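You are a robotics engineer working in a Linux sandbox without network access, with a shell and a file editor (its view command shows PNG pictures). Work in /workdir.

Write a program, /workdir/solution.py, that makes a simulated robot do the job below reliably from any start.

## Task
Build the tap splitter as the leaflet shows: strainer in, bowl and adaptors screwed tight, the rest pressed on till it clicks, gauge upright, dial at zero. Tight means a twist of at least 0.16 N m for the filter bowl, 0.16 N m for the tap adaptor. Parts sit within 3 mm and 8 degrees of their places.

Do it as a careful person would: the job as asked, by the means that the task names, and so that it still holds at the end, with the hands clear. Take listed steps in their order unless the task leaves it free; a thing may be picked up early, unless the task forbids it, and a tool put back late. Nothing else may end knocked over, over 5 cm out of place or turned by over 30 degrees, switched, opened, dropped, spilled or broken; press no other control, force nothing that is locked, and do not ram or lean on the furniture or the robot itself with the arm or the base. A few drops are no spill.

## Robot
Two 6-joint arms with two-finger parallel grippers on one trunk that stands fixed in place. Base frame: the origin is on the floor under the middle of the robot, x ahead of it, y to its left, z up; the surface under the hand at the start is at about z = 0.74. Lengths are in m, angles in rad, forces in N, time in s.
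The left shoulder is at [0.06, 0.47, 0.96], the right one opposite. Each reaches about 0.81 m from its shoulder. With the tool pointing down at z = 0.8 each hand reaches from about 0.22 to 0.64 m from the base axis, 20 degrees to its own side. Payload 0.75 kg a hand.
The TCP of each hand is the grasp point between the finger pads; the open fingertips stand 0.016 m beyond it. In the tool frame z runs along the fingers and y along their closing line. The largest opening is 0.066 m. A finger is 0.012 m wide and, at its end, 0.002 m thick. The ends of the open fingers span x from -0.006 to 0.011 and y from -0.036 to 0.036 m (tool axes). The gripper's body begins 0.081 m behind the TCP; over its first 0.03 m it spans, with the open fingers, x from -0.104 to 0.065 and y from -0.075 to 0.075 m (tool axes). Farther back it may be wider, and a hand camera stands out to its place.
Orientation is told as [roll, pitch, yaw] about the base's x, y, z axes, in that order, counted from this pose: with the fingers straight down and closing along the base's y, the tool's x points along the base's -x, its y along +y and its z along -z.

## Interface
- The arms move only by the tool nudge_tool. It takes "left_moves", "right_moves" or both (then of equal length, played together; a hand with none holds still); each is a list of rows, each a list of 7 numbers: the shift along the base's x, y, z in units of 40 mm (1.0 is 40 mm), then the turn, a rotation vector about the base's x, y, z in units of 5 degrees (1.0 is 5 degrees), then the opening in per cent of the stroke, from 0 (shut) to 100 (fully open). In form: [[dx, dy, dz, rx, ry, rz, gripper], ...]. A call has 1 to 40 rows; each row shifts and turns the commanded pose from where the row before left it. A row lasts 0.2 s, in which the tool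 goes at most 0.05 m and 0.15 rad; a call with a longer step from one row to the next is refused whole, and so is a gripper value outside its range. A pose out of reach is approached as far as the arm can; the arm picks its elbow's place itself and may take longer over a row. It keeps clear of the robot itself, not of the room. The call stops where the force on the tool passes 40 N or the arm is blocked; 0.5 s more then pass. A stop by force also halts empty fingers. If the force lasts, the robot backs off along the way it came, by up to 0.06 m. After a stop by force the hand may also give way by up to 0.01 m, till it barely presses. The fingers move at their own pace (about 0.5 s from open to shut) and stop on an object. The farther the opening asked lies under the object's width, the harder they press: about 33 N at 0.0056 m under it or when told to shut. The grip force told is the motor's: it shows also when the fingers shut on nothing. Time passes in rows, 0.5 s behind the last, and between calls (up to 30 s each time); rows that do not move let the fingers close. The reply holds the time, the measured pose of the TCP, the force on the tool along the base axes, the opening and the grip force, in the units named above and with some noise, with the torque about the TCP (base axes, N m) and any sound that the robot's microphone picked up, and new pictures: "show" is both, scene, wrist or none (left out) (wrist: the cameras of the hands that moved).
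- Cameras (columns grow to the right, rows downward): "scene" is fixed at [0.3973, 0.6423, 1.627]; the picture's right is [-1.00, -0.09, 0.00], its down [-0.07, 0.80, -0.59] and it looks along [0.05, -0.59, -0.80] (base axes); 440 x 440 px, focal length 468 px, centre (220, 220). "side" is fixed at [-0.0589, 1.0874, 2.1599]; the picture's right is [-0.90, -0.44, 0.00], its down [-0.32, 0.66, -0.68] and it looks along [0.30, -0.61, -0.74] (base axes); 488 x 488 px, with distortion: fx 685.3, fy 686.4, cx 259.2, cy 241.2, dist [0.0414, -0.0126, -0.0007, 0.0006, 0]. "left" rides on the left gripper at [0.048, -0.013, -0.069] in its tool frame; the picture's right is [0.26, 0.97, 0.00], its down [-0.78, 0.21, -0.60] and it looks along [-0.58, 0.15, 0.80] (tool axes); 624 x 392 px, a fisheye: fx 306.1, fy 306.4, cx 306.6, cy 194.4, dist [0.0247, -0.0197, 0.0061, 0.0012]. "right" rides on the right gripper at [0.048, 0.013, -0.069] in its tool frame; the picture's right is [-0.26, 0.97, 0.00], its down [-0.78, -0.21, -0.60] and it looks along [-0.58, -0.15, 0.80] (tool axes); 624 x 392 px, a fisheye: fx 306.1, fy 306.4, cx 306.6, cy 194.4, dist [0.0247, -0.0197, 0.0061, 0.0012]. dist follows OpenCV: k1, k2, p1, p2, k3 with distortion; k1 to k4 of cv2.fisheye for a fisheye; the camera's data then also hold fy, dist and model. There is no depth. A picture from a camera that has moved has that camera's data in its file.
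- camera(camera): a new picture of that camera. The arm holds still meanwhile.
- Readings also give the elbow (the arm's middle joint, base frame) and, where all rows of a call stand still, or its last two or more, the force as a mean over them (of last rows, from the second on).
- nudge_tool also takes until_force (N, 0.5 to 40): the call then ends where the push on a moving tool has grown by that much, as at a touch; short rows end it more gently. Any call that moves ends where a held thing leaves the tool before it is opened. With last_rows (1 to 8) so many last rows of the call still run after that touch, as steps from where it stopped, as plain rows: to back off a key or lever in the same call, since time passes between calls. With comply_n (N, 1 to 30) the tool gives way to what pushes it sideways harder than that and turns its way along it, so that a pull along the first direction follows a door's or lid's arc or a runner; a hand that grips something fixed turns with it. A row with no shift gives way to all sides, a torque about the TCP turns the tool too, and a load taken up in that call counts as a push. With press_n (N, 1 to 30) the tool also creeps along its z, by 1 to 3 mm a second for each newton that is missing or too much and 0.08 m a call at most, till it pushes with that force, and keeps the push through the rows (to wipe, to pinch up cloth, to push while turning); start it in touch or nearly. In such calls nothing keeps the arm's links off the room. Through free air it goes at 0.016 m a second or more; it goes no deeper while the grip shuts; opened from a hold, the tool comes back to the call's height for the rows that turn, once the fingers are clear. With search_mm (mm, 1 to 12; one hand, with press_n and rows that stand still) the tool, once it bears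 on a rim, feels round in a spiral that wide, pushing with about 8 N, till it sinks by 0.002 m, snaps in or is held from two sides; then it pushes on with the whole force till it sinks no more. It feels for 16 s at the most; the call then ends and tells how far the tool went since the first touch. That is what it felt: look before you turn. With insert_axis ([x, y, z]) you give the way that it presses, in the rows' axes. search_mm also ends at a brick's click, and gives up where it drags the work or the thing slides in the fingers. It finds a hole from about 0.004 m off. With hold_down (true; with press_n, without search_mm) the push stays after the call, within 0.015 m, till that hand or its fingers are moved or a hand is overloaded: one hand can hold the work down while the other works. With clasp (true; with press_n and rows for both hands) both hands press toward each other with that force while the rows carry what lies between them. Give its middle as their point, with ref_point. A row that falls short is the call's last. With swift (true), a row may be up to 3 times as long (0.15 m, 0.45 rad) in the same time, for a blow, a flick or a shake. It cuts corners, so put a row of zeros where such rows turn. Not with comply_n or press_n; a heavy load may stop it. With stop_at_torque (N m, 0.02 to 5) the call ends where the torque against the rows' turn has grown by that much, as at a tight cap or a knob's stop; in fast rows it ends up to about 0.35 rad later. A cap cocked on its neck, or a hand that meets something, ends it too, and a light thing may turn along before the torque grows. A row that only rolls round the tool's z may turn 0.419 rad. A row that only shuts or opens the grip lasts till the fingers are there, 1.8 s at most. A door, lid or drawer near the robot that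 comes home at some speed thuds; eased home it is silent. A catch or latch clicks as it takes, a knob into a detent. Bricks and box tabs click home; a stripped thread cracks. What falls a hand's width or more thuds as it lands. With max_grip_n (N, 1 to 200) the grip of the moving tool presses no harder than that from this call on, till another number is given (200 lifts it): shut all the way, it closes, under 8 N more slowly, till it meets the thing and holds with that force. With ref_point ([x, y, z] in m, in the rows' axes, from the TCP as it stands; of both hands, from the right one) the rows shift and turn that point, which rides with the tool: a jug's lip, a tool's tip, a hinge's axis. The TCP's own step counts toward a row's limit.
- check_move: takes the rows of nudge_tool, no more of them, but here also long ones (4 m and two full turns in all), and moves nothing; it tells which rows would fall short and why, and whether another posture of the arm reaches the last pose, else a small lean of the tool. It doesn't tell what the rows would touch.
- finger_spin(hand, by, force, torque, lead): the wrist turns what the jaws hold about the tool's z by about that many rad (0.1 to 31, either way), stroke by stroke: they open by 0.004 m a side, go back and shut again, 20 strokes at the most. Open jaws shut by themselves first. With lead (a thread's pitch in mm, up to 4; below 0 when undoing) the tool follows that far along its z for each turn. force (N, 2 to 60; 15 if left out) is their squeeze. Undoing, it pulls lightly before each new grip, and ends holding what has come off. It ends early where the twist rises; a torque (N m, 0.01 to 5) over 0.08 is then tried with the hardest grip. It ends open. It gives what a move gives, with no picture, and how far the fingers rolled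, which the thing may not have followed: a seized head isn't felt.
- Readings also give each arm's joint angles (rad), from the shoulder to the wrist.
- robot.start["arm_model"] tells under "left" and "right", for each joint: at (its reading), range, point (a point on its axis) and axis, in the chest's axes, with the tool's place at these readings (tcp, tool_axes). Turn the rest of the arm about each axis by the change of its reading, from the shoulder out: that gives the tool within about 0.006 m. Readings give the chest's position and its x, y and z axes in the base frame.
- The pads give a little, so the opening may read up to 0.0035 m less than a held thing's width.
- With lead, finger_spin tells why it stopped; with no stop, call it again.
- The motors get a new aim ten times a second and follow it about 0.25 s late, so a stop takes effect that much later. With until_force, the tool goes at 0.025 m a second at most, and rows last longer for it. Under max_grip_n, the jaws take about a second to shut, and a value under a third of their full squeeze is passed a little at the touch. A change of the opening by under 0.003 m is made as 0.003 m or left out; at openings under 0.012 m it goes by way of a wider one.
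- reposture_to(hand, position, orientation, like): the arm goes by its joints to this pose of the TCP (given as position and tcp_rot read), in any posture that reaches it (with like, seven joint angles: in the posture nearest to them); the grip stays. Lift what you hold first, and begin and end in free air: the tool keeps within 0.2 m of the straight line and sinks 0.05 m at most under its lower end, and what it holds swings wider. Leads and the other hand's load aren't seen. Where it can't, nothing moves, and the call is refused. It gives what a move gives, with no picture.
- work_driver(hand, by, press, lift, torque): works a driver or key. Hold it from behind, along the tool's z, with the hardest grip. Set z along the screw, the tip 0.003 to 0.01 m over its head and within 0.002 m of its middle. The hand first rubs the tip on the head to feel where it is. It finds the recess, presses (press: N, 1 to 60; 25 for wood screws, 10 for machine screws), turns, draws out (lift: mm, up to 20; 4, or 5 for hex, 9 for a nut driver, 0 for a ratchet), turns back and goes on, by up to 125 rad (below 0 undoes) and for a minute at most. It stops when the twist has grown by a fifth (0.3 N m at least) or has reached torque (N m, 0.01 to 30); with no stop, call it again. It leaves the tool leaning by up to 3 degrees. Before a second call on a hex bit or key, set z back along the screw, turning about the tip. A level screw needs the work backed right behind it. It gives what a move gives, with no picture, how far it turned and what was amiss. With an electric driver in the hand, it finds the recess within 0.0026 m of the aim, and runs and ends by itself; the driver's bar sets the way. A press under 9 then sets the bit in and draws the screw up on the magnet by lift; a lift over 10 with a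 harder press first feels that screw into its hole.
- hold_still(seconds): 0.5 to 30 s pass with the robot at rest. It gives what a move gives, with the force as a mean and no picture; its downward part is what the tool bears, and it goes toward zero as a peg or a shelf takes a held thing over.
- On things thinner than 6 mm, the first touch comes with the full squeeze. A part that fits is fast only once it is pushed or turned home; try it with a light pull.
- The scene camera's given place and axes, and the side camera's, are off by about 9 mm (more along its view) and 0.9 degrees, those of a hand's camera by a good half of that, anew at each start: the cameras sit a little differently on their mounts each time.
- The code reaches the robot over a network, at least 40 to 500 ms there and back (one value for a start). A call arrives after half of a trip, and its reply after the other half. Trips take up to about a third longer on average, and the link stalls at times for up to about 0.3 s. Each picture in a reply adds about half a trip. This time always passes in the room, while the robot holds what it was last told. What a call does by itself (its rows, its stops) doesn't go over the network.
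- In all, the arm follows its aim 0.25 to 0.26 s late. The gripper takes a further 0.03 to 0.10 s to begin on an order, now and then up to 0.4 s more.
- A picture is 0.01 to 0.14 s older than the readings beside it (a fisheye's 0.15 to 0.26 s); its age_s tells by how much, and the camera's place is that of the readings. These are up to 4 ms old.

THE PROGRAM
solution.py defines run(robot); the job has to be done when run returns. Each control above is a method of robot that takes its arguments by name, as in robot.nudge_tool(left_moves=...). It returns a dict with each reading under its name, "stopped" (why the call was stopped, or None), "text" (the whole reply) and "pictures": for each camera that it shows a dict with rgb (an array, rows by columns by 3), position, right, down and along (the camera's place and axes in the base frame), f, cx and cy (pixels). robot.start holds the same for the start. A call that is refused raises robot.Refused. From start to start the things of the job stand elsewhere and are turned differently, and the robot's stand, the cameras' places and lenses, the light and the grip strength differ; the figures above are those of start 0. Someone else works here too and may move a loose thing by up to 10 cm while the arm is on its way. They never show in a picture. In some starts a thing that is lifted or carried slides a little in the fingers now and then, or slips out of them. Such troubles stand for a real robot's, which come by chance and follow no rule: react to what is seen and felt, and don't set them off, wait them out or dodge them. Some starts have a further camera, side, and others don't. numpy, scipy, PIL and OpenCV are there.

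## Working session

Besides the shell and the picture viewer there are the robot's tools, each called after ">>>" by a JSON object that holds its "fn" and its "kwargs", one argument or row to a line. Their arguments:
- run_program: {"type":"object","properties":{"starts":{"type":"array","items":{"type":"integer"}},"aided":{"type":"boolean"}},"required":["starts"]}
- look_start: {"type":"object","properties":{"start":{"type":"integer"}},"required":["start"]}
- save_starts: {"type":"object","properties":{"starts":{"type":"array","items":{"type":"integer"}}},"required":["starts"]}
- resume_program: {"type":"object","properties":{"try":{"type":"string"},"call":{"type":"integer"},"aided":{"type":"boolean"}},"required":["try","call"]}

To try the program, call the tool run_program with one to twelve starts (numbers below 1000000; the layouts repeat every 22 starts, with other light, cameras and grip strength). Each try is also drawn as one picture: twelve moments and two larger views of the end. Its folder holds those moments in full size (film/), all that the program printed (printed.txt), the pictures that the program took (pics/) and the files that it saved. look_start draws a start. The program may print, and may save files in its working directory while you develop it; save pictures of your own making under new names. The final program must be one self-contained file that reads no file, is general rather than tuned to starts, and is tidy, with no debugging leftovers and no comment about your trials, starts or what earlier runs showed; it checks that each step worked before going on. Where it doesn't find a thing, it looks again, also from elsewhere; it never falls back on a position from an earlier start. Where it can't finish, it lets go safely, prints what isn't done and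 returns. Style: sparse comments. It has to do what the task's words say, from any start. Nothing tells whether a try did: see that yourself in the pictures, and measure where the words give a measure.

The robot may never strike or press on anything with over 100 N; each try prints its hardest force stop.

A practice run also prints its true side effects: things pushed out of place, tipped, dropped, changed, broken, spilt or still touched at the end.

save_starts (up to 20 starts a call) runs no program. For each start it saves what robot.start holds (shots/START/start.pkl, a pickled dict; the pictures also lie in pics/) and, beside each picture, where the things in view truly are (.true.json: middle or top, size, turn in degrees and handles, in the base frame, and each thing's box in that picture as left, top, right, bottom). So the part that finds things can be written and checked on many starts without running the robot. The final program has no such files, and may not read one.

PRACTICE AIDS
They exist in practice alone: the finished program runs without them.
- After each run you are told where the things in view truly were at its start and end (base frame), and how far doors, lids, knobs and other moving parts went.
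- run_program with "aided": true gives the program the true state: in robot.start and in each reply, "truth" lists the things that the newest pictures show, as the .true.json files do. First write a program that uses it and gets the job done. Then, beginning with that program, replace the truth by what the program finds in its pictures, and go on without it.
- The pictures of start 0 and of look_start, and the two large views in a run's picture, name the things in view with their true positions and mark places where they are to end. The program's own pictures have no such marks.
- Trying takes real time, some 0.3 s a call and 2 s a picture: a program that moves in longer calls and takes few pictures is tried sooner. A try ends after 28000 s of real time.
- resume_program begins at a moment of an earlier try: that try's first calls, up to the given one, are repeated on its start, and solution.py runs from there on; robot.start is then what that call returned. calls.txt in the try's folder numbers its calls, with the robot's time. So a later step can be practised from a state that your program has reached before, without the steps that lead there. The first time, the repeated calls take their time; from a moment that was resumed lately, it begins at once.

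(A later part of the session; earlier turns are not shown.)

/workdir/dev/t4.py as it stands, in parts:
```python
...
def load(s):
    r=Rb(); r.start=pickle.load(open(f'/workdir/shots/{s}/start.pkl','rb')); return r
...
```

```bash
cd /workdir && cat src/c_models.py src/d_arm.py
```

```text
def board_shape():
    s = Shape(2.5).box(0, 0, 199.5, 89.4, 0, 13.8, GREEN)
    for x, y in itertools.product((-190, 190), (-80, 80)):
        s.lathe([(13.8, 3.7, GREY), (15.9, 3.7)], (x, y, 0))
    s.lathe([(-179.2, 12, BRASS), (165.9, 12)], (0, 45.5, 32), X)
    nut = [(45.5 + 17 * np.cos(k * np.pi / 3), 32 + 17 * np.sin(k * np.pi / 3)) for k in range(6)]
    for a, b in ((-197.3, -179.2), (165.9, 183.9)):
        s.prism([(a, y, z) for y, z in nut], [(b, y, z) for y, z in nut], BRASS)
    s.lathe([(13.8, 21.9, BLACK), (50.8, 21.9), (50.8, 18), (60.9, 16.7)], (*FILTER, 0)).disc(10.2, BLACK, (*FILTER, 60.9))
    s.box(*TIMER, 35.6, 35.5, 13.8, 52.2, SLATE, 2).box(*TIMER, 4.37, 2.18, 52.2, 63.7, WHITE)
    for valve, outlet in zip(VALVES, OUTLETS):
        s.lathe([(outlet[1], 9.3, BRASS), (45.5, 9.3)], (valve[0], 0, 32.1), Y)
        s.lathe([(13.8, 12.7, BRASS), (40.8, 13.1), (47.3, 10.1)], (*valve, 0)).box(*valve, 4.26, 2.36, 47.3, 56.8, BRASS)
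        s.lathe([(13.8, 14.85, BRASS), (49.4, 14.85), (49.4, 13), (61.2, 12.1)], (*outlet, 0))
        s.disc(8.8, BRASS, (*outlet, 61.2))
    return s.lathe([(32, 9.9, BRASS), (55, 9.9), (55, 5.65), (66.3, 5.65)], (*POST, 0)).done()


def handle_shape():
    s = Shape(1).lathe([(0, 8.8, RED), (14.4, 8.8), (17, 7.4)])
    wing = [(6, 5), (21.8, 5.5), (21.8, 18), (20, 20), (14, 19.3), (6, 14.5)]
    for k in (-1, 1):
        s.prism([(k * x, -2.9, z) for x, z in wing], [(k * x, 2.9, z) for x, z in wing], RED)
    return s.done()


def gauge_shape():
    s = Shape(1).lathe([(0, 11, BRASS), (15, 11), (15, 22.26, BLACK), (30, 22.26)]).disc(20.2, WHITE, (0, 0, 30))
    for k in range(11):
        out, side = level((225 - 27 * k) * DEG)[:2], level((135 - 27 * k) * DEG)[:2]
        s.slab([out * r + side * w for r, w in ((14.5, -0.5), (18.5, -0.5), (18.5, 0.5), (14.5, 0.5))], 30, 30.1, MESH)
    out, side = level(225 * DEG)[:2], level(135 * DEG)[:2]
    return s.slab([out + side * 1.3, out * 15.6, out - side * 1.3], 30, 30.2, RED).disc(1.8, BLACK, (0, 0, 30.2)).done()


def socket(profile, mouth):
    return Shape(1).lathe(profile).disc(mouth, BLACK, (0, 0, 0), -Z).done()


def finger_sections(opening, side):
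    """Cross-sections of one finger: at its tip, where its straight edges end, and at its root."""
    return [[(x, side * (opening / 2 / MM + y), z) for x, y in ((near, inner), (far, inner), (far, outer), (near, outer))]
            for z, near, far, inner, outer in ((15, 8.62, -1.51, 0, 1.23), (-30, 18.22, -17.5, 4.45, 19.75),
                                               (-75, 26, -33, 8, 30))]


def finger_shape(opening):
    s = Shape(1.5)
    for side in (-1, 1):
        tip, waist, root = finger_sections(opening, side)
        s.prism(tip, waist, FINGER, False).prism(waist, root, FINGER, False)
        s.lathe([(5, 12, FINGER), (28, 12)], (17, side * opening / 2 / MM, -51), side * Y, False)
        for k in range(4):
            s.line(tip[k], waist[k])
            s.line(tip[k], tip[k - 1])
    return s.done()


FILTER, TIMER, POST = (-148.2, 45.5), (-68.1, 40.5), (115, 49.3)
VALVES, OUTLETS = [(x, -4.7) for x in (9.9, 79.9, 149.9)], [(x, -59.7) for x in (9.9, 79.9, 149.9)]
BOARD = board_shape()
TABLETOP = Shape().prism([(x, y, -30) for x, y in ((-2e3, -2e3), (2e3, -2e3), (2e3, 2e3), (-2e3, 2e3))],
                         [(x, y, 0) for x, y in ((-2e3, -2e3), (2e3, -2e3), (2e3, 2e3), (-2e3, 2e3))], TOP, False).done()
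SHAPES = {
    'strainer': Shape(1).lathe([(0, 9.8, RED), (6, 9.8), (6, 9.5, MESH), (44.2, 9.5), (44.2, 9.8, RED), (50, 9.8)])
    .disc(6.85, BLACK, (0, 0, 50)).disc(6.85, BLACK, (0, 0, 0), -Z).done(),
    'bowl': socket([(0, 21.2, BLACK), (13.8, 21.2), (13.8, 19.7, GLASS), (55.5, 19.7)], 17.9),
    'adaptor': socket([(0, 16.45, GREY), (16.3, 16.45), (16.3, 7.9), (22.2, 7.9), (27.3, 6.4), (30.1, 7.75),
                       (33.3, 7.75, BLACK), (36.1, 7.75, GREY), (40.2, 6.6)], 13),
    'handle': handle_shape(),
    'dial': Shape(1).lathe([(0, 20.5, ORANGE), (17.7, 20.5)])
    .slab([(-6.35, -8.6), (6.35, -8.6), (0, 18.6)], 17.7, 17.8, WHITE).done(),
    'gauge': gauge_shape(),
    'connector': socket([(0, 14.6, LIME), (24.2, 14.6), (24.2, 11, BLACK), (29.5, 11), (29.5, 13.65), (43.3, 13.65),
                         (47, 9.75), (47, 8.3, YELLOW), (71.5, 8.3)], 7.6),
    'sprinkler': socket([(0, 13.3, BLUE), (8, 14.8), (21.8, 15), (26, 12.3), (34, 12.3), (42.9, 23.1), (49, 23.1)], 7.7),
    'nozzle': socket([(0, 14.3, ORANGE), (22.4, 14.8), (24.9, 11, BLACK), (31.7, 11), (31.7, 12.8, ORANGE), (47.5, 12.5),
                      (73.9, 5.9)], 7.8),
}


def box_points(low, high, spacing=16):
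    axes = [np.linspace(a, b, int((b - a) / spacing) + 2) for a, b in zip(low, high)]
    points = np.array(list(itertools.product(*axes)))
    return points[((points == low) | (points == high)).any(1)] * MM


BODY = np.concatenate([box_points((-35, -78, -112), (28, 78, -75)), box_points((40, -28, -95), (66, 28, -66)),
                       box_points((-106, -28, -140), (-45, 28, -84), 22), box_points((-35, -35, -250), (35, 35, -125), 36)])


def finger_points(opening):
    points = []
    for side in (-1, 1):
        tip, waist, root = (np.r_[s, (s + np.roll(s, 1, 0)) / 2] for s in np.array(finger_sections(opening, side)))
        points += [tip + k * (waist - tip) for k in (0, 0.1, 0.22, 0.36, 0.5, 0.66, 0.82)]
        points += [waist + k * (root - waist) for k in (0, 0.2, 0.45, 0.7)]
        points += [[(x, side * (opening / 2 / MM + y), z) for x, z in ((25, -42), (29, -51)) for y in (5, 16, 28)]]
    return np.concatenate(points) * MM


# ---------------------------------------------------------------- arms

DOWN = np.diag([-1.0, 1.0, -1.0])
UPPER, BEND = np.hypot(0.06, 0.3), np.arctan2(0.06, 0.3)
LOWEST, HIGHEST = np.array([-2.0, -1.5, 0.6, -2.8, 0.3, -2.85]), np.array([2.0, 1.18, 2.9, 2.8, 2.1, 2.85])
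STROKE = 0.066


def forward(q):
    """Tool pose from the shoulder for rows of six joint angles."""
    a, b, c, d, e, f = np.moveaxis(q, -1, 0)
    return (spin(2, a) @ spin(1, b) @ pose((0.06, 0, 0.3)) @ spin(1, c) @ pose((0, 0, 0.3))
            @ spin(2, d) @ spin(1, e) @ spin(2, f) @ pose((0, 0, 0.2)))


def backward(t):
    """Joint angles for tool poses from the shoulder; beyond reach the elbow is straight."""
    wrist = t[..., :3, 3] - 0.2 * t[..., :3, 2]
    elbow = np.arccos(np.clip(((wrist ** 2).sum(-1) - UPPER ** 2 - 0.09) / (0.6 * UPPER), -1, 1))
    turn = np.arctan2(wrist[..., 1], wrist[..., 0])
    lift = (np.arctan2(norm(wrist[..., :2], axis=-1), wrist[..., 2])
            - np.arctan2(0.3 * np.sin(elbow), UPPER + 0.3 * np.cos(elbow)))
    m = spin(1, -lift - elbow) @ spin(2, -turn) @ t
    return np.stack([turn, lift - BEND, elbow + BEND, np.arctan2(m[..., 1, 2], m[..., 0, 2]),
                     np.arccos(np.clip(m[..., 2, 2], -1, 1)), np.arctan2(m[..., 2, 1], -m[..., 2, 0])], -1)


def leeway(q):
    return np.minimum(q - LOWEST, HIGHEST - q).min(-1)


class Arm:
    """One arm. Joint angles are as read; poses are true ones, by way of the calibrated errors."""

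    def __init__(self, robot, hand):
        self.robot, self.hand, self.side = robot, hand, 1 if hand == 'left' else -1
        self.shoulder = pose(np.add(robot.start['chest position'], robot.start['arm_model'][hand]['point'][1]))
        self.take(robot.start)
        shot = robot.start['pictures'][hand]
        axes = Rotation.from_matrix(np.array([shot['right'], shot['down'], shot['along']]).T).as_matrix()
        self.stated_mount = pose((0.048, -0.013 * self.side, -0.0697), self.read[:3, :3].T @ axes)
        self.correct(np.zeros(18))
        self.aim, self.grip, self.lead = self.read, 100, np.zeros(6)
        self.play, self.planned = np.array([5, 20, 9, 7, 6, 7]) * 1e-3, self.joints
        self.table_colour = None

    def correct(self, errors):
        self.base, self.offsets, self.mount = moved(self.shoulder, errors[:6]), errors[6:12], moved(self.stated_mount, errors[12:])

    def tool(self, q=None):
        return self.base @ forward((self.joints if q is None else q) + self.offsets)

    def solve(self, tool):
        return backward(inv(self.base) @ tool) - self.offsets

    def take(self, reply):
        self.reply, self.opening = reply, reply[self.hand + '_opening']
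        turn = Rotation.from_euler('xyz', reply[self.hand + '_tcp_rot']).as_matrix()
        self.read = pose(reply[self.hand + '_position'], turn @ DOWN)
        self.joints = backward(inv(self.shoulder) @ self.read)

    def resync(self):
        self.aim, self.planned, self.lead = self.read, self.joints, np.zeros(6)

    def send(self, aims, **options):
        """Commands a list of joint angles, one row or more for each. Tells whether all rows ran."""
        rows = []
        for aim in self.shoulder @ forward(np.array(aims)):
            step = between(self.aim, aim)
            count = int(max(norm(step[:3]) / 0.045, norm(step[3:]) / 0.14)) + 1
            rows += [[*step[:3] / count / 0.04, *step[3:] / count / (5 * DEG), self.grip]] * count
            self.aim = aim
        for first in range(0, len(rows), 40):
            self.take(self.robot.nudge_tool(**{self.hand + '_moves': rows[first:first + 40]}, **options))
            if self.reply['stopped'] or 'out of reach' in self.reply['text']:
                self.resync()
                return False
        return True

    def follow(self, route, pace=1.0, **options):
        """Goes through these joint angles; each joint is led by the play that its friction gives it."""
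        aims = []
        for goal in route:
            poses = forward(np.linspace(self.planned, goal, 9))
            steps = between(poses[:-1], poses[1:])
            count = int(8 * max(norm(steps[:, :3], axis=1).max() / 0.04, norm(steps[:, 3:], axis=1).max() / 0.13) / pace) + 1
            for q in np.linspace(self.planned, goal, count + 1)[1:]:
                self.lead = np.clip(self.lead + 3 * (q - self.planned), -self.play, self.play)
                self.planned = q
                aims.append(q + self.lead)
        return self.send(aims, **options)

    def settle(self, goal, way=-Z, tolerance=0.7 * MM, route=(), tries=6):
        """Comes to the goal with every joint moving as it will go on along way, till the lag is learnt."""
        q = self.solve(goal)
        signs = np.where(self.solve(shifted(goal, 0.01 * way)) - q > -1e-3, 1, -1)
        signs[1] = 1
        back = signs * np.array([8, 16, 12, 14, 12, 14]) * 1e-3
        for attempt in range(tries):
            if not self.follow([*route, q - back, q - back, q - back / 2, q, q]):
                return False
            route, miss = (), between(goal, self.tool())
            self.aim = moved(self.aim, miss * (0.5 if attempt and norm(miss[:3]) < 3 * MM else 1))
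            along = miss[:3] @ way
            if norm(miss[:3] - along * way) < tolerance and abs(along) < 4 * tolerance and norm(miss[3:]) < tolerance / 0.06:
                break
        return True
```

```bash
cd /workdir && cat src/e_vision.py src/f_bench.py
```

```text
# ---------------------------------------------------------------- pictures

# Per colour: mean and spread of red-green, green-blue and log brightness, in hundredths, relative to the table top.
TINTS = np.array([
    (0, 0, 0, 1e-3, 1e-3, 1e-3), (0, 0, -8, 1.3, 1.5, 28), (-16, 6, -75, 4, 3, 35), (5, 17, -75, 6, 3.5, 45),
    (-2, -4, -125, 2.5, 2.5, 32), (-3, -6, -72, 2, 2, 32), (-2, -5, -65, 1.6, 1.8, 26), (-2, -4, 13, 1.6, 1.8, 20),
    (27, -1, -70, 6, 3, 25), (20, 12, -48, 3.5, 3.5, 25), (-9, -23, -60, 3, 4, 28), (-23, 12, -68, 4.5, 3, 24),
    (2, 24, -40, 2.5, 3.5, 24), (-5, -7, -25, 1.8, 2, 20), (-1, -2, -50, 1.8, 2, 25), (-1, -3, -135, 3, 3, 32),
    (-2, -4, -5, 1.6, 1.8, 22), (-10, 2, -50, 6, 4, 30)], np.float32) / 100
STRAY = 0.04


def tint(rgb):
    total = rgb.sum(-1) + 0.15
    return np.stack([(rgb[..., 0] - rgb[..., 1]) / total, (rgb[..., 1] - rgb[..., 2]) / total,
                     np.log(np.maximum(total, 0.1) / 3.15)], -1)


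def likeness(tints, colours):
    model = TINTS[colours]
    return np.exp(-0.5 * (((tints - model[..., :3]) / model[..., 3:]) ** 2).sum(-1))


class Picture:
    """What a hand's fisheye camera saw, with colours relative to the table top's."""

    def __init__(self, shot, arm):
        self.arm, self.joints, self.fingers = arm, arm.joints, finger_shape(arm.opening)
        self.focal, self.centre = np.array([shot['f'], shot['fy']]), np.array([shot['cx'], shot['cy']])
        self.angles = np.linspace(0, 1.3, 400)
        self.radii = self.angles * np.polyval([*shot['dist'][::-1], 1], self.angles ** 2)
        rgb = cv2.GaussianBlur(shot['rgb'].astype(np.float32), (0, 0), 0.6)
        self.size, some = np.array(rgb.shape[1::-1]), rgb[::3, ::3].reshape(-1, 3)
        if arm.table_colour is None:
            arm.table_colour = np.median(some[some.sum(1) > np.percentile(some.sum(1), 65)], 0)
        for _ in range(3):
            plain = likeness(tint(some / arm.table_colour), TOP) > 0.4
            if plain.mean() > 0.1:
                arm.table_colour = np.median(some[plain], 0)
        self.rgb = rgb / arm.table_colour
        self.tints = tint(self.rgb)
        self.refresh()

    def refresh(self):
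        self.tool = self.arm.tool(self.joints)
        self.pose = self.tool @ self.arm.mount
        self.eye = self.pose[:3, 3]

    def project(self, points):
        """Pixels of points, and which of them lie in the picture."""
        p = (points - self.eye) @ self.pose[:3, :3]
        out = np.hypot(p[..., 0], p[..., 1]) + 1e-12
        off = np.arctan2(out, p[..., 2])
        pixels = p[..., :2] * (np.interp(off, self.angles, self.radii) / out)[..., None] * self.focal + self.centre
        return pixels, (off < 1.07) & ((pixels > 3) & (pixels < self.size - 4)).all(-1)

    def rays(self, pixels):
        p = (pixels - self.centre) / self.focal
        off = np.interp(norm(p, axis=-1), self.radii, self.angles)
        return np.concatenate([unit(p) * np.sin(off)[..., None], np.cos(off)[..., None]], -1) @ self.pose[:3, :3].T

    def edges(self, shape, at, scene, reach):
        """For each visible edge point of the shape: how it moves with the pose, and where edges lie across it."""
        points, tangents = shape.outline(apply(inv(at), self.eye))
        points, tangents = apply(at, points), tangents @ at[:3, :3].T
        pixels, inside = self.project(points)
        distance = norm(points - self.eye, axis=1)
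        inside &= (distance > 0.02) & (norm(np.cross(tangents, points - self.eye), axis=1) > 0.25 * distance)
        scene = [(shape, at), *scene] + ([] if shape is self.fingers else [(self.fingers, self.tool)])
        inside[inside] = cast(scene, self.eye, unit(points[inside] - self.eye))[0] > distance[inside] - 0.6 * MM
        points, pixels = points[inside], pixels[inside]
        along = unit(self.project(points + 1e-4 * tangents[inside])[0] - pixels)
        across = along[:, ::-1] * [1, -1]
        depth, colours, owners = cast(scene, self.eye, self.rays(np.r_[pixels - 1.5 * across, pixels + 1.5 * across]))
        hidden = (owners > 0) & (depth < np.tile(distance[inside], 2) - 3 * MM)
        keep = ~hidden.reshape(2, -1).any(0) & (owners == 0).reshape(2, -1).any(0)
        if not keep.any():
            return np.zeros((0, 6)), *np.zeros((2, 0, 4 * reach + 1)), np.zeros(0, bool)
        points, pixels, along, across = points[keep], pixels[keep], along[keep], across[keep]
        first, second = colours.reshape(2, -1)[:, keep, None]
        offsets = np.arange(-reach - 2, reach + 2.1, 0.5)
        line = pixels[:, None] + offsets[:, None] * across[:, None]
        profile = sum(cv2.remap(self.rgb, (line + k * along[:, None]).astype(np.float32), None, cv2.INTER_CUBIC,
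                                borderMode=cv2.BORDER_REPLICATE) for k in (-1, 0, 1)) / 3
        slope = norm(profile[:, 4:-2] - profile[:, 2:-4], axis=2)
        before, here, after = slope[:, :-2], slope[:, 1:-1], slope[:, 2:]
        peak = (here > before) & (here >= after)
        places = offsets[4:-4] + np.where(peak, (before - after) / np.minimum(before - 2 * here + after, -1e-6) / 4, 0)
        a, b = likeness(tint(profile), first) + STRAY, likeness(tint(profile), second) + STRAY
        strong = (first != second)[:, 0]
        sides = np.where(strong[:, None], (a / (a + b))[:, :-8] * (b / (a + b))[:, 8:], 0.4 * (a[:, :-8] * a[:, 8:]) ** 0.25)
        weights = peak * here ** 3 / (here ** 2 + 0.07 ** 2) * sides
        weights *= (weights / (weights.max(1, keepdims=True) + 1e-9)) ** 0.5 / (here + 1e-9)
        gain = np.stack([((self.project(points + 1e-5 * e)[0] - pixels) * across).sum(1) / 1e-5 for e in np.eye(3)], 1)
        return np.c_[gain, np.cross(points - at[:3, 3], gain)], places, weights, strong

    def backdrop(self, scene):
        """For every second pixel: how far the known scene is, and how well it explains the colour."""
        pixels = np.stack(np.meshgrid(*[np.arange(0, n, 2) for n in self.size]), -1)
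        depth, colours, _ = cast([(self.fingers, self.tool), *scene], self.eye, self.rays(pixels).reshape(-1, 3))
        colours = colours.reshape(pixels.shape[:2])
        explained = np.maximum.reduce([likeness(self.tints[::2, ::2], np.roll(colours, k, (0, 1)))
                                       for k in ((0, 0), (0, 1), (0, -1), (1, 0), (-1, 0))])
        return ndimage.minimum_filter(depth.reshape(colours.shape), 3), explained

    def votes(self, points, colours, backdrop, slack=0.006):
        """How much the pixel of each point speaks for its colour (0 to 1), and whether it can be seen."""
        pixels, seen = self.project(points)
        u, v = np.moveaxis(np.where(seen[..., None], pixels + 0.5, 0).astype(int), -1, 0)
        like = likeness(self.tints[v, u], colours)
        seen &= norm(points - self.eye, axis=-1) < backdrop[0][v // 2, u // 2] + slack
        return like / (like + backdrop[1][v // 2, u // 2] + STRAY) * seen, seen

    def evidence(self, shape, at, backdrop, shifts=np.zeros((1, 3)), grid=36):
        """For each shift of the shape: the area that speaks for it and the area in sight, in square metres."""
        middle = apply(at, shape.middle)
        side = unit(np.cross(middle - self.eye, [0.3, 0.9, 0.1]))
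        steps = np.linspace(-1, 1, grid) * shape.radius
        rays = unit(middle - self.eye + steps[:, None, None] * side + steps[:, None] * np.cross(unit(middle - self.eye), side))
        depth, colours, _ = cast([(shape, at)], self.eye, rays.reshape(-1, 3))
        hit = depth < np.inf
        points = self.eye + rays.reshape(-1, 3)[hit] * depth[hit, None]
        votes, seen = self.votes(points + shifts[:, None], colours[hit], backdrop)
        return np.array([votes.sum(1), seen.sum(1)]) * (steps[1] - steps[0]) ** 2


def fit(shape, at, pictures, scene, spread, reaches=(8, 4, 2, 2), axes=np.eye(3), prior=None):
    """Moves a shape onto the pictures' edges. Gives its pose, the information on it and the share of edges met."""
    prior, frame = at if prior is None else prior, np.kron(np.eye(2), axes)
    stiffness = frame @ np.diag(1 / np.square(spread)) @ frame.T
    for reach in reaches:
        gain, places, weights, strong = map(np.concatenate, zip(*[p.edges(shape, at, scene, reach) for p in pictures]))
        step, pull = np.zeros(6), stiffness @ between(at, prior)
        for sigma in np.geomspace(reach / 2, max(0.5, reach / 5), 6):
            near = weights * np.exp(-0.5 * ((places - (gain @ step)[:, None]) / sigma) ** 2)
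            total = near.sum(1)
            met = total / (total + 0.06)
            weighted = gain.T * met * np.where(strong, 1, 0.4) / (4 * sigma ** 2)
            information = weighted @ gain
            step = np.linalg.solve(information + stiffness, pull + weighted @ ((near * places).sum(1) / (total + 1e-9)))
        at = moved(at, step)
    return at, information, met[strong].sum() / (strong.sum() + 10)


def scan(shape, poses, pictures, backdrops, span, count, grid=18):
    """The given poses, each shifted over the table to where the colours fit it best; the best first."""
    steps = np.linspace(-span, span, count)
    shifts = np.array([(x, y, 0) for x in steps for y in steps])
    found = []
    for at in poses:
        support, area = sum(p.evidence(shape, at, b, shifts, grid) for p, b in zip(pictures, backdrops))
        score = support - 0.4 * area
        found.append((score.max(), shifted(at, shifts[score.argmax()])))
    return [at for _, at in sorted(found, key=lambda f: -f[0])]


# ---------------------------------------------------------------- what is where

# Tool places (x, y, z, yaw, pitch) of the left hand for a survey of its side; the right hand mirrors them.
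SURVEY = [(0.61, 0.44, 1.04, -200, 40), (0.31, 0.21, 0.98, -10, 20), (0.46, 0.17, 0.94, -100, 20),
          (0.47, 0.16, 0.96, -140, -30), (0.48, 0.12, 0.99, -180, 40), (0.42, 0.55, 1.02, -100, 10),
          (0.4, 0.47, 0.98, -120, 40)]
PARKED = np.array([0.25, -0.3, 1.9, 0, 1.5, 0.6])
ERRORS = np.r_[[0.015] * 3, 0.01, 0.01, 0.001, [0.025] * 6, [0.006] * 3, [0.01] * 3]
GROUND = (TABLETOP, pose((0, 0, TABLE)))


def mirrored(q, arm):
    return q * [arm.side, 1, 1, arm.side, 1, arm.side]


class Bench:
    """The table with the board and the parts on it, as the hand cameras see it."""

    def __init__(self, robot):
        self.robot = robot
        self.arms = [Arm(robot, hand) for hand in ('left', 'right')]
        self.sightings, self.errors, self.board = [], np.zeros(39), None

    def shoot(self, arm):
        return Picture(self.robot.camera(camera=arm.hand)['pictures'][arm.hand], arm)

    def sight(self, picture, at, information, of_board):
        """Notes where the camera is as seen from the board or from the fingers."""
        lever = np.eye(6)
        lever[:3, 3:] = np.cross(np.eye(3), at[:3, 3] - picture.eye).T
        frame = np.kron(np.eye(2), at[:3, :3])
        doubt = inv(frame.T @ lever.T @ information @ lever @ frame + np.eye(6))
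        doubt += np.diag(np.repeat([3e-4, 1.5e-3] if of_board else [1.5e-4, 1.5e-3], 3) ** 2)
        self.sightings.append((picture.arm, of_board, picture.joints, inv(at) @ picture.pose, np.linalg.cholesky(inv(doubt)).T))

    def calibrate(self):
        """Finds the errors of the arms' stands, joints and cameras, and the board's place, from all sightings."""
        def misfit(x):
            self.board = pose((*x[36:38], TABLE), rot(Z * x[38]))
            rest = [x[:36] / np.tile(ERRORS, 2), (x[36:] - self.errors[36:]) * 0.01]
            for arm, errors in zip(self.arms, (x[:18], x[18:36])):
                arm.correct(errors)
                own = [s[1:] for s in self.sightings if s[0] is arm]
                if own:
                    of_board, joints, seen, weight = map(np.array, zip(*own))
                    camera = np.where(of_board[:, None, None], inv(self.board) @ arm.tool(joints), np.eye(4)) @ arm.mount
                    miss = np.einsum('nij,nj->ni', weight, between(seen, camera))
                    rest.append((miss / (1 + (miss ** 2).sum(1, keepdims=True) / 100) ** 0.25).ravel())
            return np.concatenate(rest)
        self.errors = least_squares(misfit, self.errors, x_scale=0.01, xtol=1e-4, ftol=1e-4, max_nfev=12).x
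        misfit(self.errors)

    def sight_fingers(self, picture):
        picture.refresh()
        at, information, met = fit(picture.fingers, picture.tool, [picture], [], [0.008] * 3 + [0.015] * 3, (40, 25, 12, 6, 3, 2))
        if met > 0.5:
            self.sight(picture, at, information, False)
            self.calibrate()

    def sight_board(self, picture, scene=(GROUND,), span=0.0):
        """Fits the board to the picture, after a search over the span, and calibrates with it if it fits well."""
        picture.refresh()
        at, reaches = self.board, (6, 3, 2)
        if span:
            backdrops, reaches = [picture.backdrop(scene)], (16, 10, 6, 3, 2)
            turns = range(-180, 180, 10) if span > 0.1 else (-6, -3, 0, 3, 6)
            at = scan(BOARD, [moved(at, np.r_[0, 0, 0, Z * a * DEG]) for a in turns], [picture], backdrops, span, 19, 30)[0]
            at = scan(BOARD, [moved(at, np.r_[0, 0, 0, Z * a * DEG]) for a in range(-6, 7, 2)], [picture], backdrops, span / 8, 7, 40)[0]
        at, information, met = fit(BOARD, at, [picture], scene, [0.03] * 3 + [0.06] * 3, reaches)
        if met > 0.58:
            self.sight(picture, at, information, True)
            self.calibrate()
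        return met > 0.58

    def park(self, arm):
        arm.follow([mirrored(PARKED, arm)])

    def survey(self):
        """Takes pictures of both sides of the table and calibrates the arms on the board."""
        self.errors[36] = 0.5
        for arm in self.arms:
            self.sight_fingers(Picture(self.robot.start['pictures'][arm.hand], arm))
            arm.grip = 35
            self.park(arm)
            self.sight_fingers(self.shoot(arm))
            arm.grip = 100
        pictures = []
        for arm in self.arms:
            for x, y, z, yaw, pitch in SURVEY:
                q = backward(inv(arm.shoulder) @ pose((x, y * arm.side, z), rot(Z * arm.side * yaw * DEG) @ rot(Y * pitch * DEG) @ DOWN))
                arm.follow([q, q, q])
                pictures.append(self.shoot(arm))
            self.park(arm)
        waiting = pictures[1:] + pictures[:1]
        for span in (0.2, 0.06):
            for picture in list(waiting):
                known = sum(s[1] for s in self.sightings if s[0] is picture.arm)
                if self.sight_board(picture, span=span if not any(s[1] for s in self.sightings) else 0.06 if known < 4 else 0.02):
                    waiting.remove(picture)
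        for picture in pictures:
            picture.refresh()
        return pictures
```

```bash
cd /workdir && cat dev/x1.py dev/logged.py dev/core.py dev/t4.py dev/show.py dev/mk.sh
```

```text
def run(robot):
    b = Bench(robot)
    b.survey()
    print(b.errors.round(3), len(b.sightings))
    for arm in b.arms:
        arm.follow([mirrored(np.array([-0.5, 0, 1.5, 0, 1.5, 0]), arm)])
        for x, y, z, yaw, pitch in [(0.5, 0.12, 1.0, -20, -15), (0.45, 0.03, 0.89, -40, -10), (0.5, 0.15, 0.89, -120, 10), (0.42, 0.15, 0.89, 30, 10), (0.46, 0.06, 0.88, -50, -25)]:
            q = arm.solve(pose((x, y * arm.side + b.board[1, 3] * .6, z), rot(Z * arm.side * yaw * DEG) @ rot(Y * pitch * DEG) @ DOWN))
            if leeway(q) > 0:
                arm.follow([q, q, q]); b.shoot(arm)
        arm.follow([mirrored(np.array([-0.5, 0, 1.5, 0, 1.5, 0]), arm)])
        b.park(arm)


import pickle, time, traceback
class Logged:
    def __init__(self, robot):
        self.robot, self.start, self.Refused, self.log = robot, robot.start, robot.Refused, []
    def __getattr__(self, name):
        def call(**kw):
            r = getattr(self.robot, name)(**kw)
            keep = dict(r)
            if r.get('pictures'):
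                keep['pictures'] = {k: {a: b for a, b in v.items() if a != 'rgb'} for k, v in r['pictures'].items()}
            self.log.append((name, kw, keep))
            return r
        return call
    def dump(self):
        pickle.dump((self.start, self.log), open('log.pkl', 'wb'))
_main = run
def run(robot):
    global LOG
    LOG = Logged(robot)
    try:
        _main(LOG)
    finally:
        LOG.dump()
        print('cpu', round(time.process_time()))
import sys,glob,pickle,time; sys.path.insert(0,'/workdir/dev')
import base
from show import sheet
for _f in sorted(glob.glob('/workdir/src/*.py')): exec(compile(open(_f).read(),_f,'exec'))
np.set_printoptions(precision=2,suppress=True,linewidth=170)
from core import *
class Rb: pass
def load(s):
    r=Rb(); r.start=pickle.load(open(f'/workdir/shots/{s}/start.pkl','rb')); return r
def draw(p,items,gam=.6,scale=1):
    im=(255*np.clip(p.rgb*.65,0,1)**gam).astype(np.uint8)[:,:,::-1].copy(); im=cv2.resize(im,None,fx=scale,fy=scale,interpolation=cv2.INTER_CUBIC)
    for shape,at in items:
        P=apply(at,shape.outline(apply(inv(at),p.eye))[0]); uv,ok=p.project(P); d=norm(P-p.eye,axis=1)
        ok&=cast(items+[(p.fingers,p.tool)]*(not any(s is p.fingers for s,_ in items)),p.eye,unit(P-p.eye))[0]>d-.0006
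        for q in (uv[ok]+.5)*scale-.5: cv2.circle(im,tuple((q*16).round().astype(int)),9,(255,0,255),-1,cv2.LINE_AA,4)
    return im
if __name__=='__main__':
  ims=[]; TB=(TABLETOP,pose((0,0,TABLE)))
  for s in range(0,22):
    r=load(s)
    for h in ('left','right'):
        a=Arm(r,h); p=Picture(r.start['pictures'][h],a); t0=time.time()
        at,H,met=fit(p.fingers,p.tool,[p],[],[.008]*3+[.012]*3,(40,25,12,6,3,2),prior=p.tool)
        a.mount=inv(at)@p.pose; p.refresh(); e=between(a.stated_mount,a.mount); t1=time.time()
        b=[p.backdrop([TB])]
        c=scan(BOARD,[pose((.5,0,TABLE),rot(Z*y*DEG)) for y in range(-180,180,10)],[p],b,.12,13,30)
        c=scan(BOARD,[moved(c[0],np.r_[0,0,0,0,0,y*DEG]) for y in range(-6,7,3)],[p],b,.016,9,40)
        B,H,m2=fit(BOARD,c[0],[p],[TB],[.03]*3+[.06]*3,(16,10,6,3,2))
        print(s,h,e[:3]*1e3,e[3:]/DEG,round(met,2),'board',B[:3,3]*1e3,rotvec(B[:3,:3]@rot(Z*np.pi/2))/DEG,round(m2,2),round(t1-t0,2),round(time.time()-t1,2))
        if s in (2,10,14,15,9,17): ims.append(draw(p,[(BOARD,B),(p.fingers,p.tool)]))
  sheet(ims,'/workdir/view/v.png',3,.85)
import sys,cv2,numpy as np,glob,os
def sheet(files,out,cols=2,scale=1.0,rot=False,crop=None,label=True):
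    ims=[]
    for f in files:
        im=cv2.imread(f) if isinstance(f,str) else f
        if crop: im=im[crop[1]:crop[3],crop[0]:crop[2]]
        if rot: im=im[::-1,::-1]
        im=cv2.resize(np.ascontiguousarray(im),None,fx=scale,fy=scale,interpolation=cv2.INTER_CUBIC if scale>1 else cv2.INTER_AREA)
        if label and isinstance(f,str): cv2.putText(im,os.path.basename(f)[:-4],(3,14),0,0.5,(0,255,255),1)
        ims.append(im)
    H=max(i.shape[0] for i in ims); W=max(i.shape[1] for i in ims)
    ims=[np.pad(i,((0,H-i.shape[0]),(0,W-i.shape[1]),(0,0))) for i in ims]
    while len(ims)%cols: ims.append(ims[0]*0)
    cv2.imwrite(out,np.vstack([np.hstack(ims[i:i+cols]) for i in range(0,len(ims),cols)]))
if __name__=='__main__':
    import argparse
    a=argparse.ArgumentParser(); a.add_argument('run'); a.add_argument('ids',nargs='*'); a.add_argument('-c',type=int,default=2); a.add_argument('-s',type=float,default=1); a.add_argument('-r',action='store_true'); a.add_argument('-x',type=int,nargs=4); a.add_argument('-o',default='/workdir/view/v.png')
    a=a.parse_args()
    d=sorted(glob.glob(f'/workdir/runs/{a.run}*'))[0]
    fs=[f for i in a.ids for f in sorted(glob.glob(f'{d}/pics/{i.zfill(3) if i.isdigit() else i}*.png'))]
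    sheet(fs,a.o,a.c,a.s,a.r,a.x)
#!/bin/bash
cd /workdir; cat src/*.py "$@" dev/logged.py > solution.py; python3 -m py_compile solution.py
```

```bash
cd /workdir && ls runs/010_start0 runs/010_start0/pics start0 start0/pics shots/0 shots/0/pics && cat runs/010_start0/printed.txt && cat runs/010_start0/calls.txt | head -70 && python3 -c "
import json;d=json.load(open('shots/0/pics/'+sorted(f for f in __import__('os').listdir('shots/0/pics') if 'true' in f and 'scene' in f)[0]));print(json.dumps(d)[:5000])"
```

```text
runs/010_start0:
calls.txt
film
film.png
log.pkl
pics
printed.txt
solution.py

runs/010_start0/pics:
000_left.json
000_left.png
000_right.json
000_right.png
000_scene.json
000_scene.png
000_side.json
000_side.png
002_left.json
002_left.png
005_right.json
005_right.png
008_left.json
008_left.png
011_left.json
011_left.png
013_left.json
013_left.png
016_left.json
016_left.png
018_left.json
018_left.png
021_left.json
021_left.png
023_left.json
023_left.png
028_right.json
028_right.png
031_right.json
031_right.png
033_right.json
033_right.png
036_right.json
036_right.png
038_right.json
038_right.png
041_right.json
041_right.png
043_right.json
043_right.png
049_left.json
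049_left.png
051_left.json
051_left.png
054_left.json
054_left.png
057_left.json
057_left.png
059_left.json
059_left.png
066_right.json
066_right.png
068_right.json
068_right.png
070_right.json
070_right.png
073_right.json
073_right.png
075_right.json
075_right.png

shots/0:
pics
start.pkl

shots/0/pics:
000_left.json
000_left.png
000_left.true.json
000_right.json
000_right.png
000_right.true.json
000_scene.json
000_scene.png
000_scene.true.json
000_side.json
000_side.png
000_side.true.json

start0:
pics

start0/pics:
000_left.json
000_left.png
000_right.json
000_right.png
000_scene.json
000_scene.png
000_side.json
000_side.png
[ 5.000e-03 -0.000e+00 -2.000e-03 -5.000e-03  4.000e-03 -0.000e+00
 -4.000e-03 -1.000e-03  1.000e-03 -1.000e-03 -1.300e-02  4.700e-02
  3.000e-03  6.000e-03  1.000e-03  2.000e-03 -1.000e-03 -8.000e-03
 -5.000e-03  0.000e+00 -4.000e-03 -1.000e-03  1.300e-02  0.000e+00
  1.600e-02 -1.000e-02 -8.000e-03 -4.700e-02 -4.100e-02  1.300e-02
 -1.000e-03 -1.000e-03  4.000e-03 -3.000e-03 -1.100e-02  7.000e-03
  5.150e-01  1.800e-02 -1.571e+00] 16
cpu 7
1 2.7 s nudge_tool
2 2.8 s camera
3 6.2 s nudge_tool
4 6.3 s camera
5 12.6 s nudge_tool
6 12.7 s camera
7 18.7 s nudge_tool
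8 18.8 s camera
9 22.5 s nudge_tool
10 22.5 s camera
11 25.6 s nudge_tool
12 25.7 s camera
13 29.3 s nudge_tool
14 29.4 s camera
15 33.4 s nudge_tool
16 33.5 s camera
17 35.8 s nudge_tool
18 35.9 s camera
19 39.9 s nudge_tool
20 46.1 s nudge_tool
21 46.2 s camera
22 52.2 s nudge_tool
23 52.3 s camera
24 56.0 s nudge_tool
25 56.0 s camera
26 59.1 s nudge_tool
27 59.2 s camera
28 62.8 s nudge_tool
29 62.9 s camera
30 66.9 s nudge_tool
31 67.0 s camera
32 69.3 s nudge_tool
33 69.3 s camera
34 73.4 s nudge_tool
35 81.1 s nudge_tool
36 83.3 s nudge_tool
37 83.3 s camera
38 85.2 s nudge_tool
39 85.3 s camera
40 88.7 s nudge_tool
41 88.8 s camera
42 94.2 s nudge_tool
43 94.3 s camera
44 98.0 s nudge_tool
45 98.0 s camera
46 100.5 s nudge_tool
47 102.7 s nudge_tool
48 104.9 s nudge_tool
49 107.1 s nudge_tool
50 107.1 s camera
51 109.0 s nudge_tool
52 109.1 s camera
53 112.5 s nudge_tool
54 112.6 s camera
55 117.8 s nudge_tool
56 117.9 s camera
57 121.5 s nudge_tool
58 121.6 s camera
59 124.1 s nudge_tool
60 126.3 s nudge_tool
{"time_s": 0.0, "things": [{"name": "mesh strainer", "centre": [0.278, 0.171, 0.765], "size": [0.02, 0.02, 0.05], "yaw": -138.0, "tilt": 0, "foot_top_z": [0.74, 0.79], "box": [299, 283, 313, 303]}, {"name": "filter bowl", "centre": [0.509, 0.266, 0.762], "size": [0.043, 0.043, 0.056], "yaw": 129.0, "tilt": 90, "foot_top_z": [0.74, 0.783], "box": [171, 306, 203, 342]}, {"name": "tap adaptor", "centre": [0.399, -0.141, 0.754], "size": [0.033, 0.033, 0.04], "yaw": 8.0, "tilt": 112, "foot_top_z": [0.731, 0.777], "box": [248, 172, 263, 184]}, {"name": "tap adaptor", "centre": [0.619, -0.219, 0.754], "size": [0.033, 0.033, 0.04], "yaw": -152.0, "tilt": 112, "foot_top_z": [0.731, 0.777], "box": [165, 142, 183, 155]}, {"name": "tap adaptor", "centre": [0.412, -0.459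, 0.754], "size": [0.033, 0.033, 0.04], "yaw": -61.0, "tilt": 112, "foot_top_z": [0.727, 0.781], "box": [253, 89, 269, 101]}, {"name": "valve handle", "centre": [0.65, 0.376, 0.75], "size": [0.044, 0.018, 0.021], "yaw": -132.0, "tilt": 0, "foot_top_z": [0.74, 0.761], "box": [92, 364, 115, 384]}, {"name": "valve handle", "centre": [0.407, 0.236, 0.75], "size": [0.044, 0.018, 0.021], "yaw": -118.0, "tilt": 0, "foot_top_z": [0.74, 0.761], "box": [233, 308, 247, 329]}, {"name": "valve handle", "centre": [0.469, 0.337, 0.75], "size": [0.044, 0.018, 0.021], "yaw": -176.0, "tilt": 0, "foot_top_z": [0.74, 0.761], "box": [191, 359, 215, 371]}, {"name": "timer dial", "centre": [0.586, 0.262, 0.749], "size": [0.042, 0.042, 0.018], "yaw": -3.0, "tilt": 0, "foot_top_z": [0.74, 0.757], "box": [139, 310, 161, 333]}, {"name": "pressure gauge", "centre": [0.583, 0.342, 0.755], "size": [0.044, 0.044, 0.03], "yaw": -9.0, "tilt": 0, "foot_top_z": [0.74, 0.77], "box": [130, 345, 154, 371]}, {"name": "hose connector", "centre": [0.544, -0.466, 0.754], "size": [0.03, 0.03, 0.072], "yaw": 16.0, "tilt": 93, "foot_top_z": [0.738, 0.771], "box": [202, 83, 228, 96]}, {"name": "sprinkler head", "centre": [0.6, -0.343, 0.764], "size": [0.046, 0.046, 0.049], "yaw": -8.0, "tilt": 0, "foot_top_z": [0.74, 0.789], "box": [180, 102, 197, 125]}, {"name": "spray nozzle", "centre": [0.388, -0.311, 0.754], "size": [0.03, 0.03, 0.074], "yaw": 97.0, "tilt": 95, "foot_top_z": [0.736, 0.772], "box": [259, 118, 271, 143]}]}
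```

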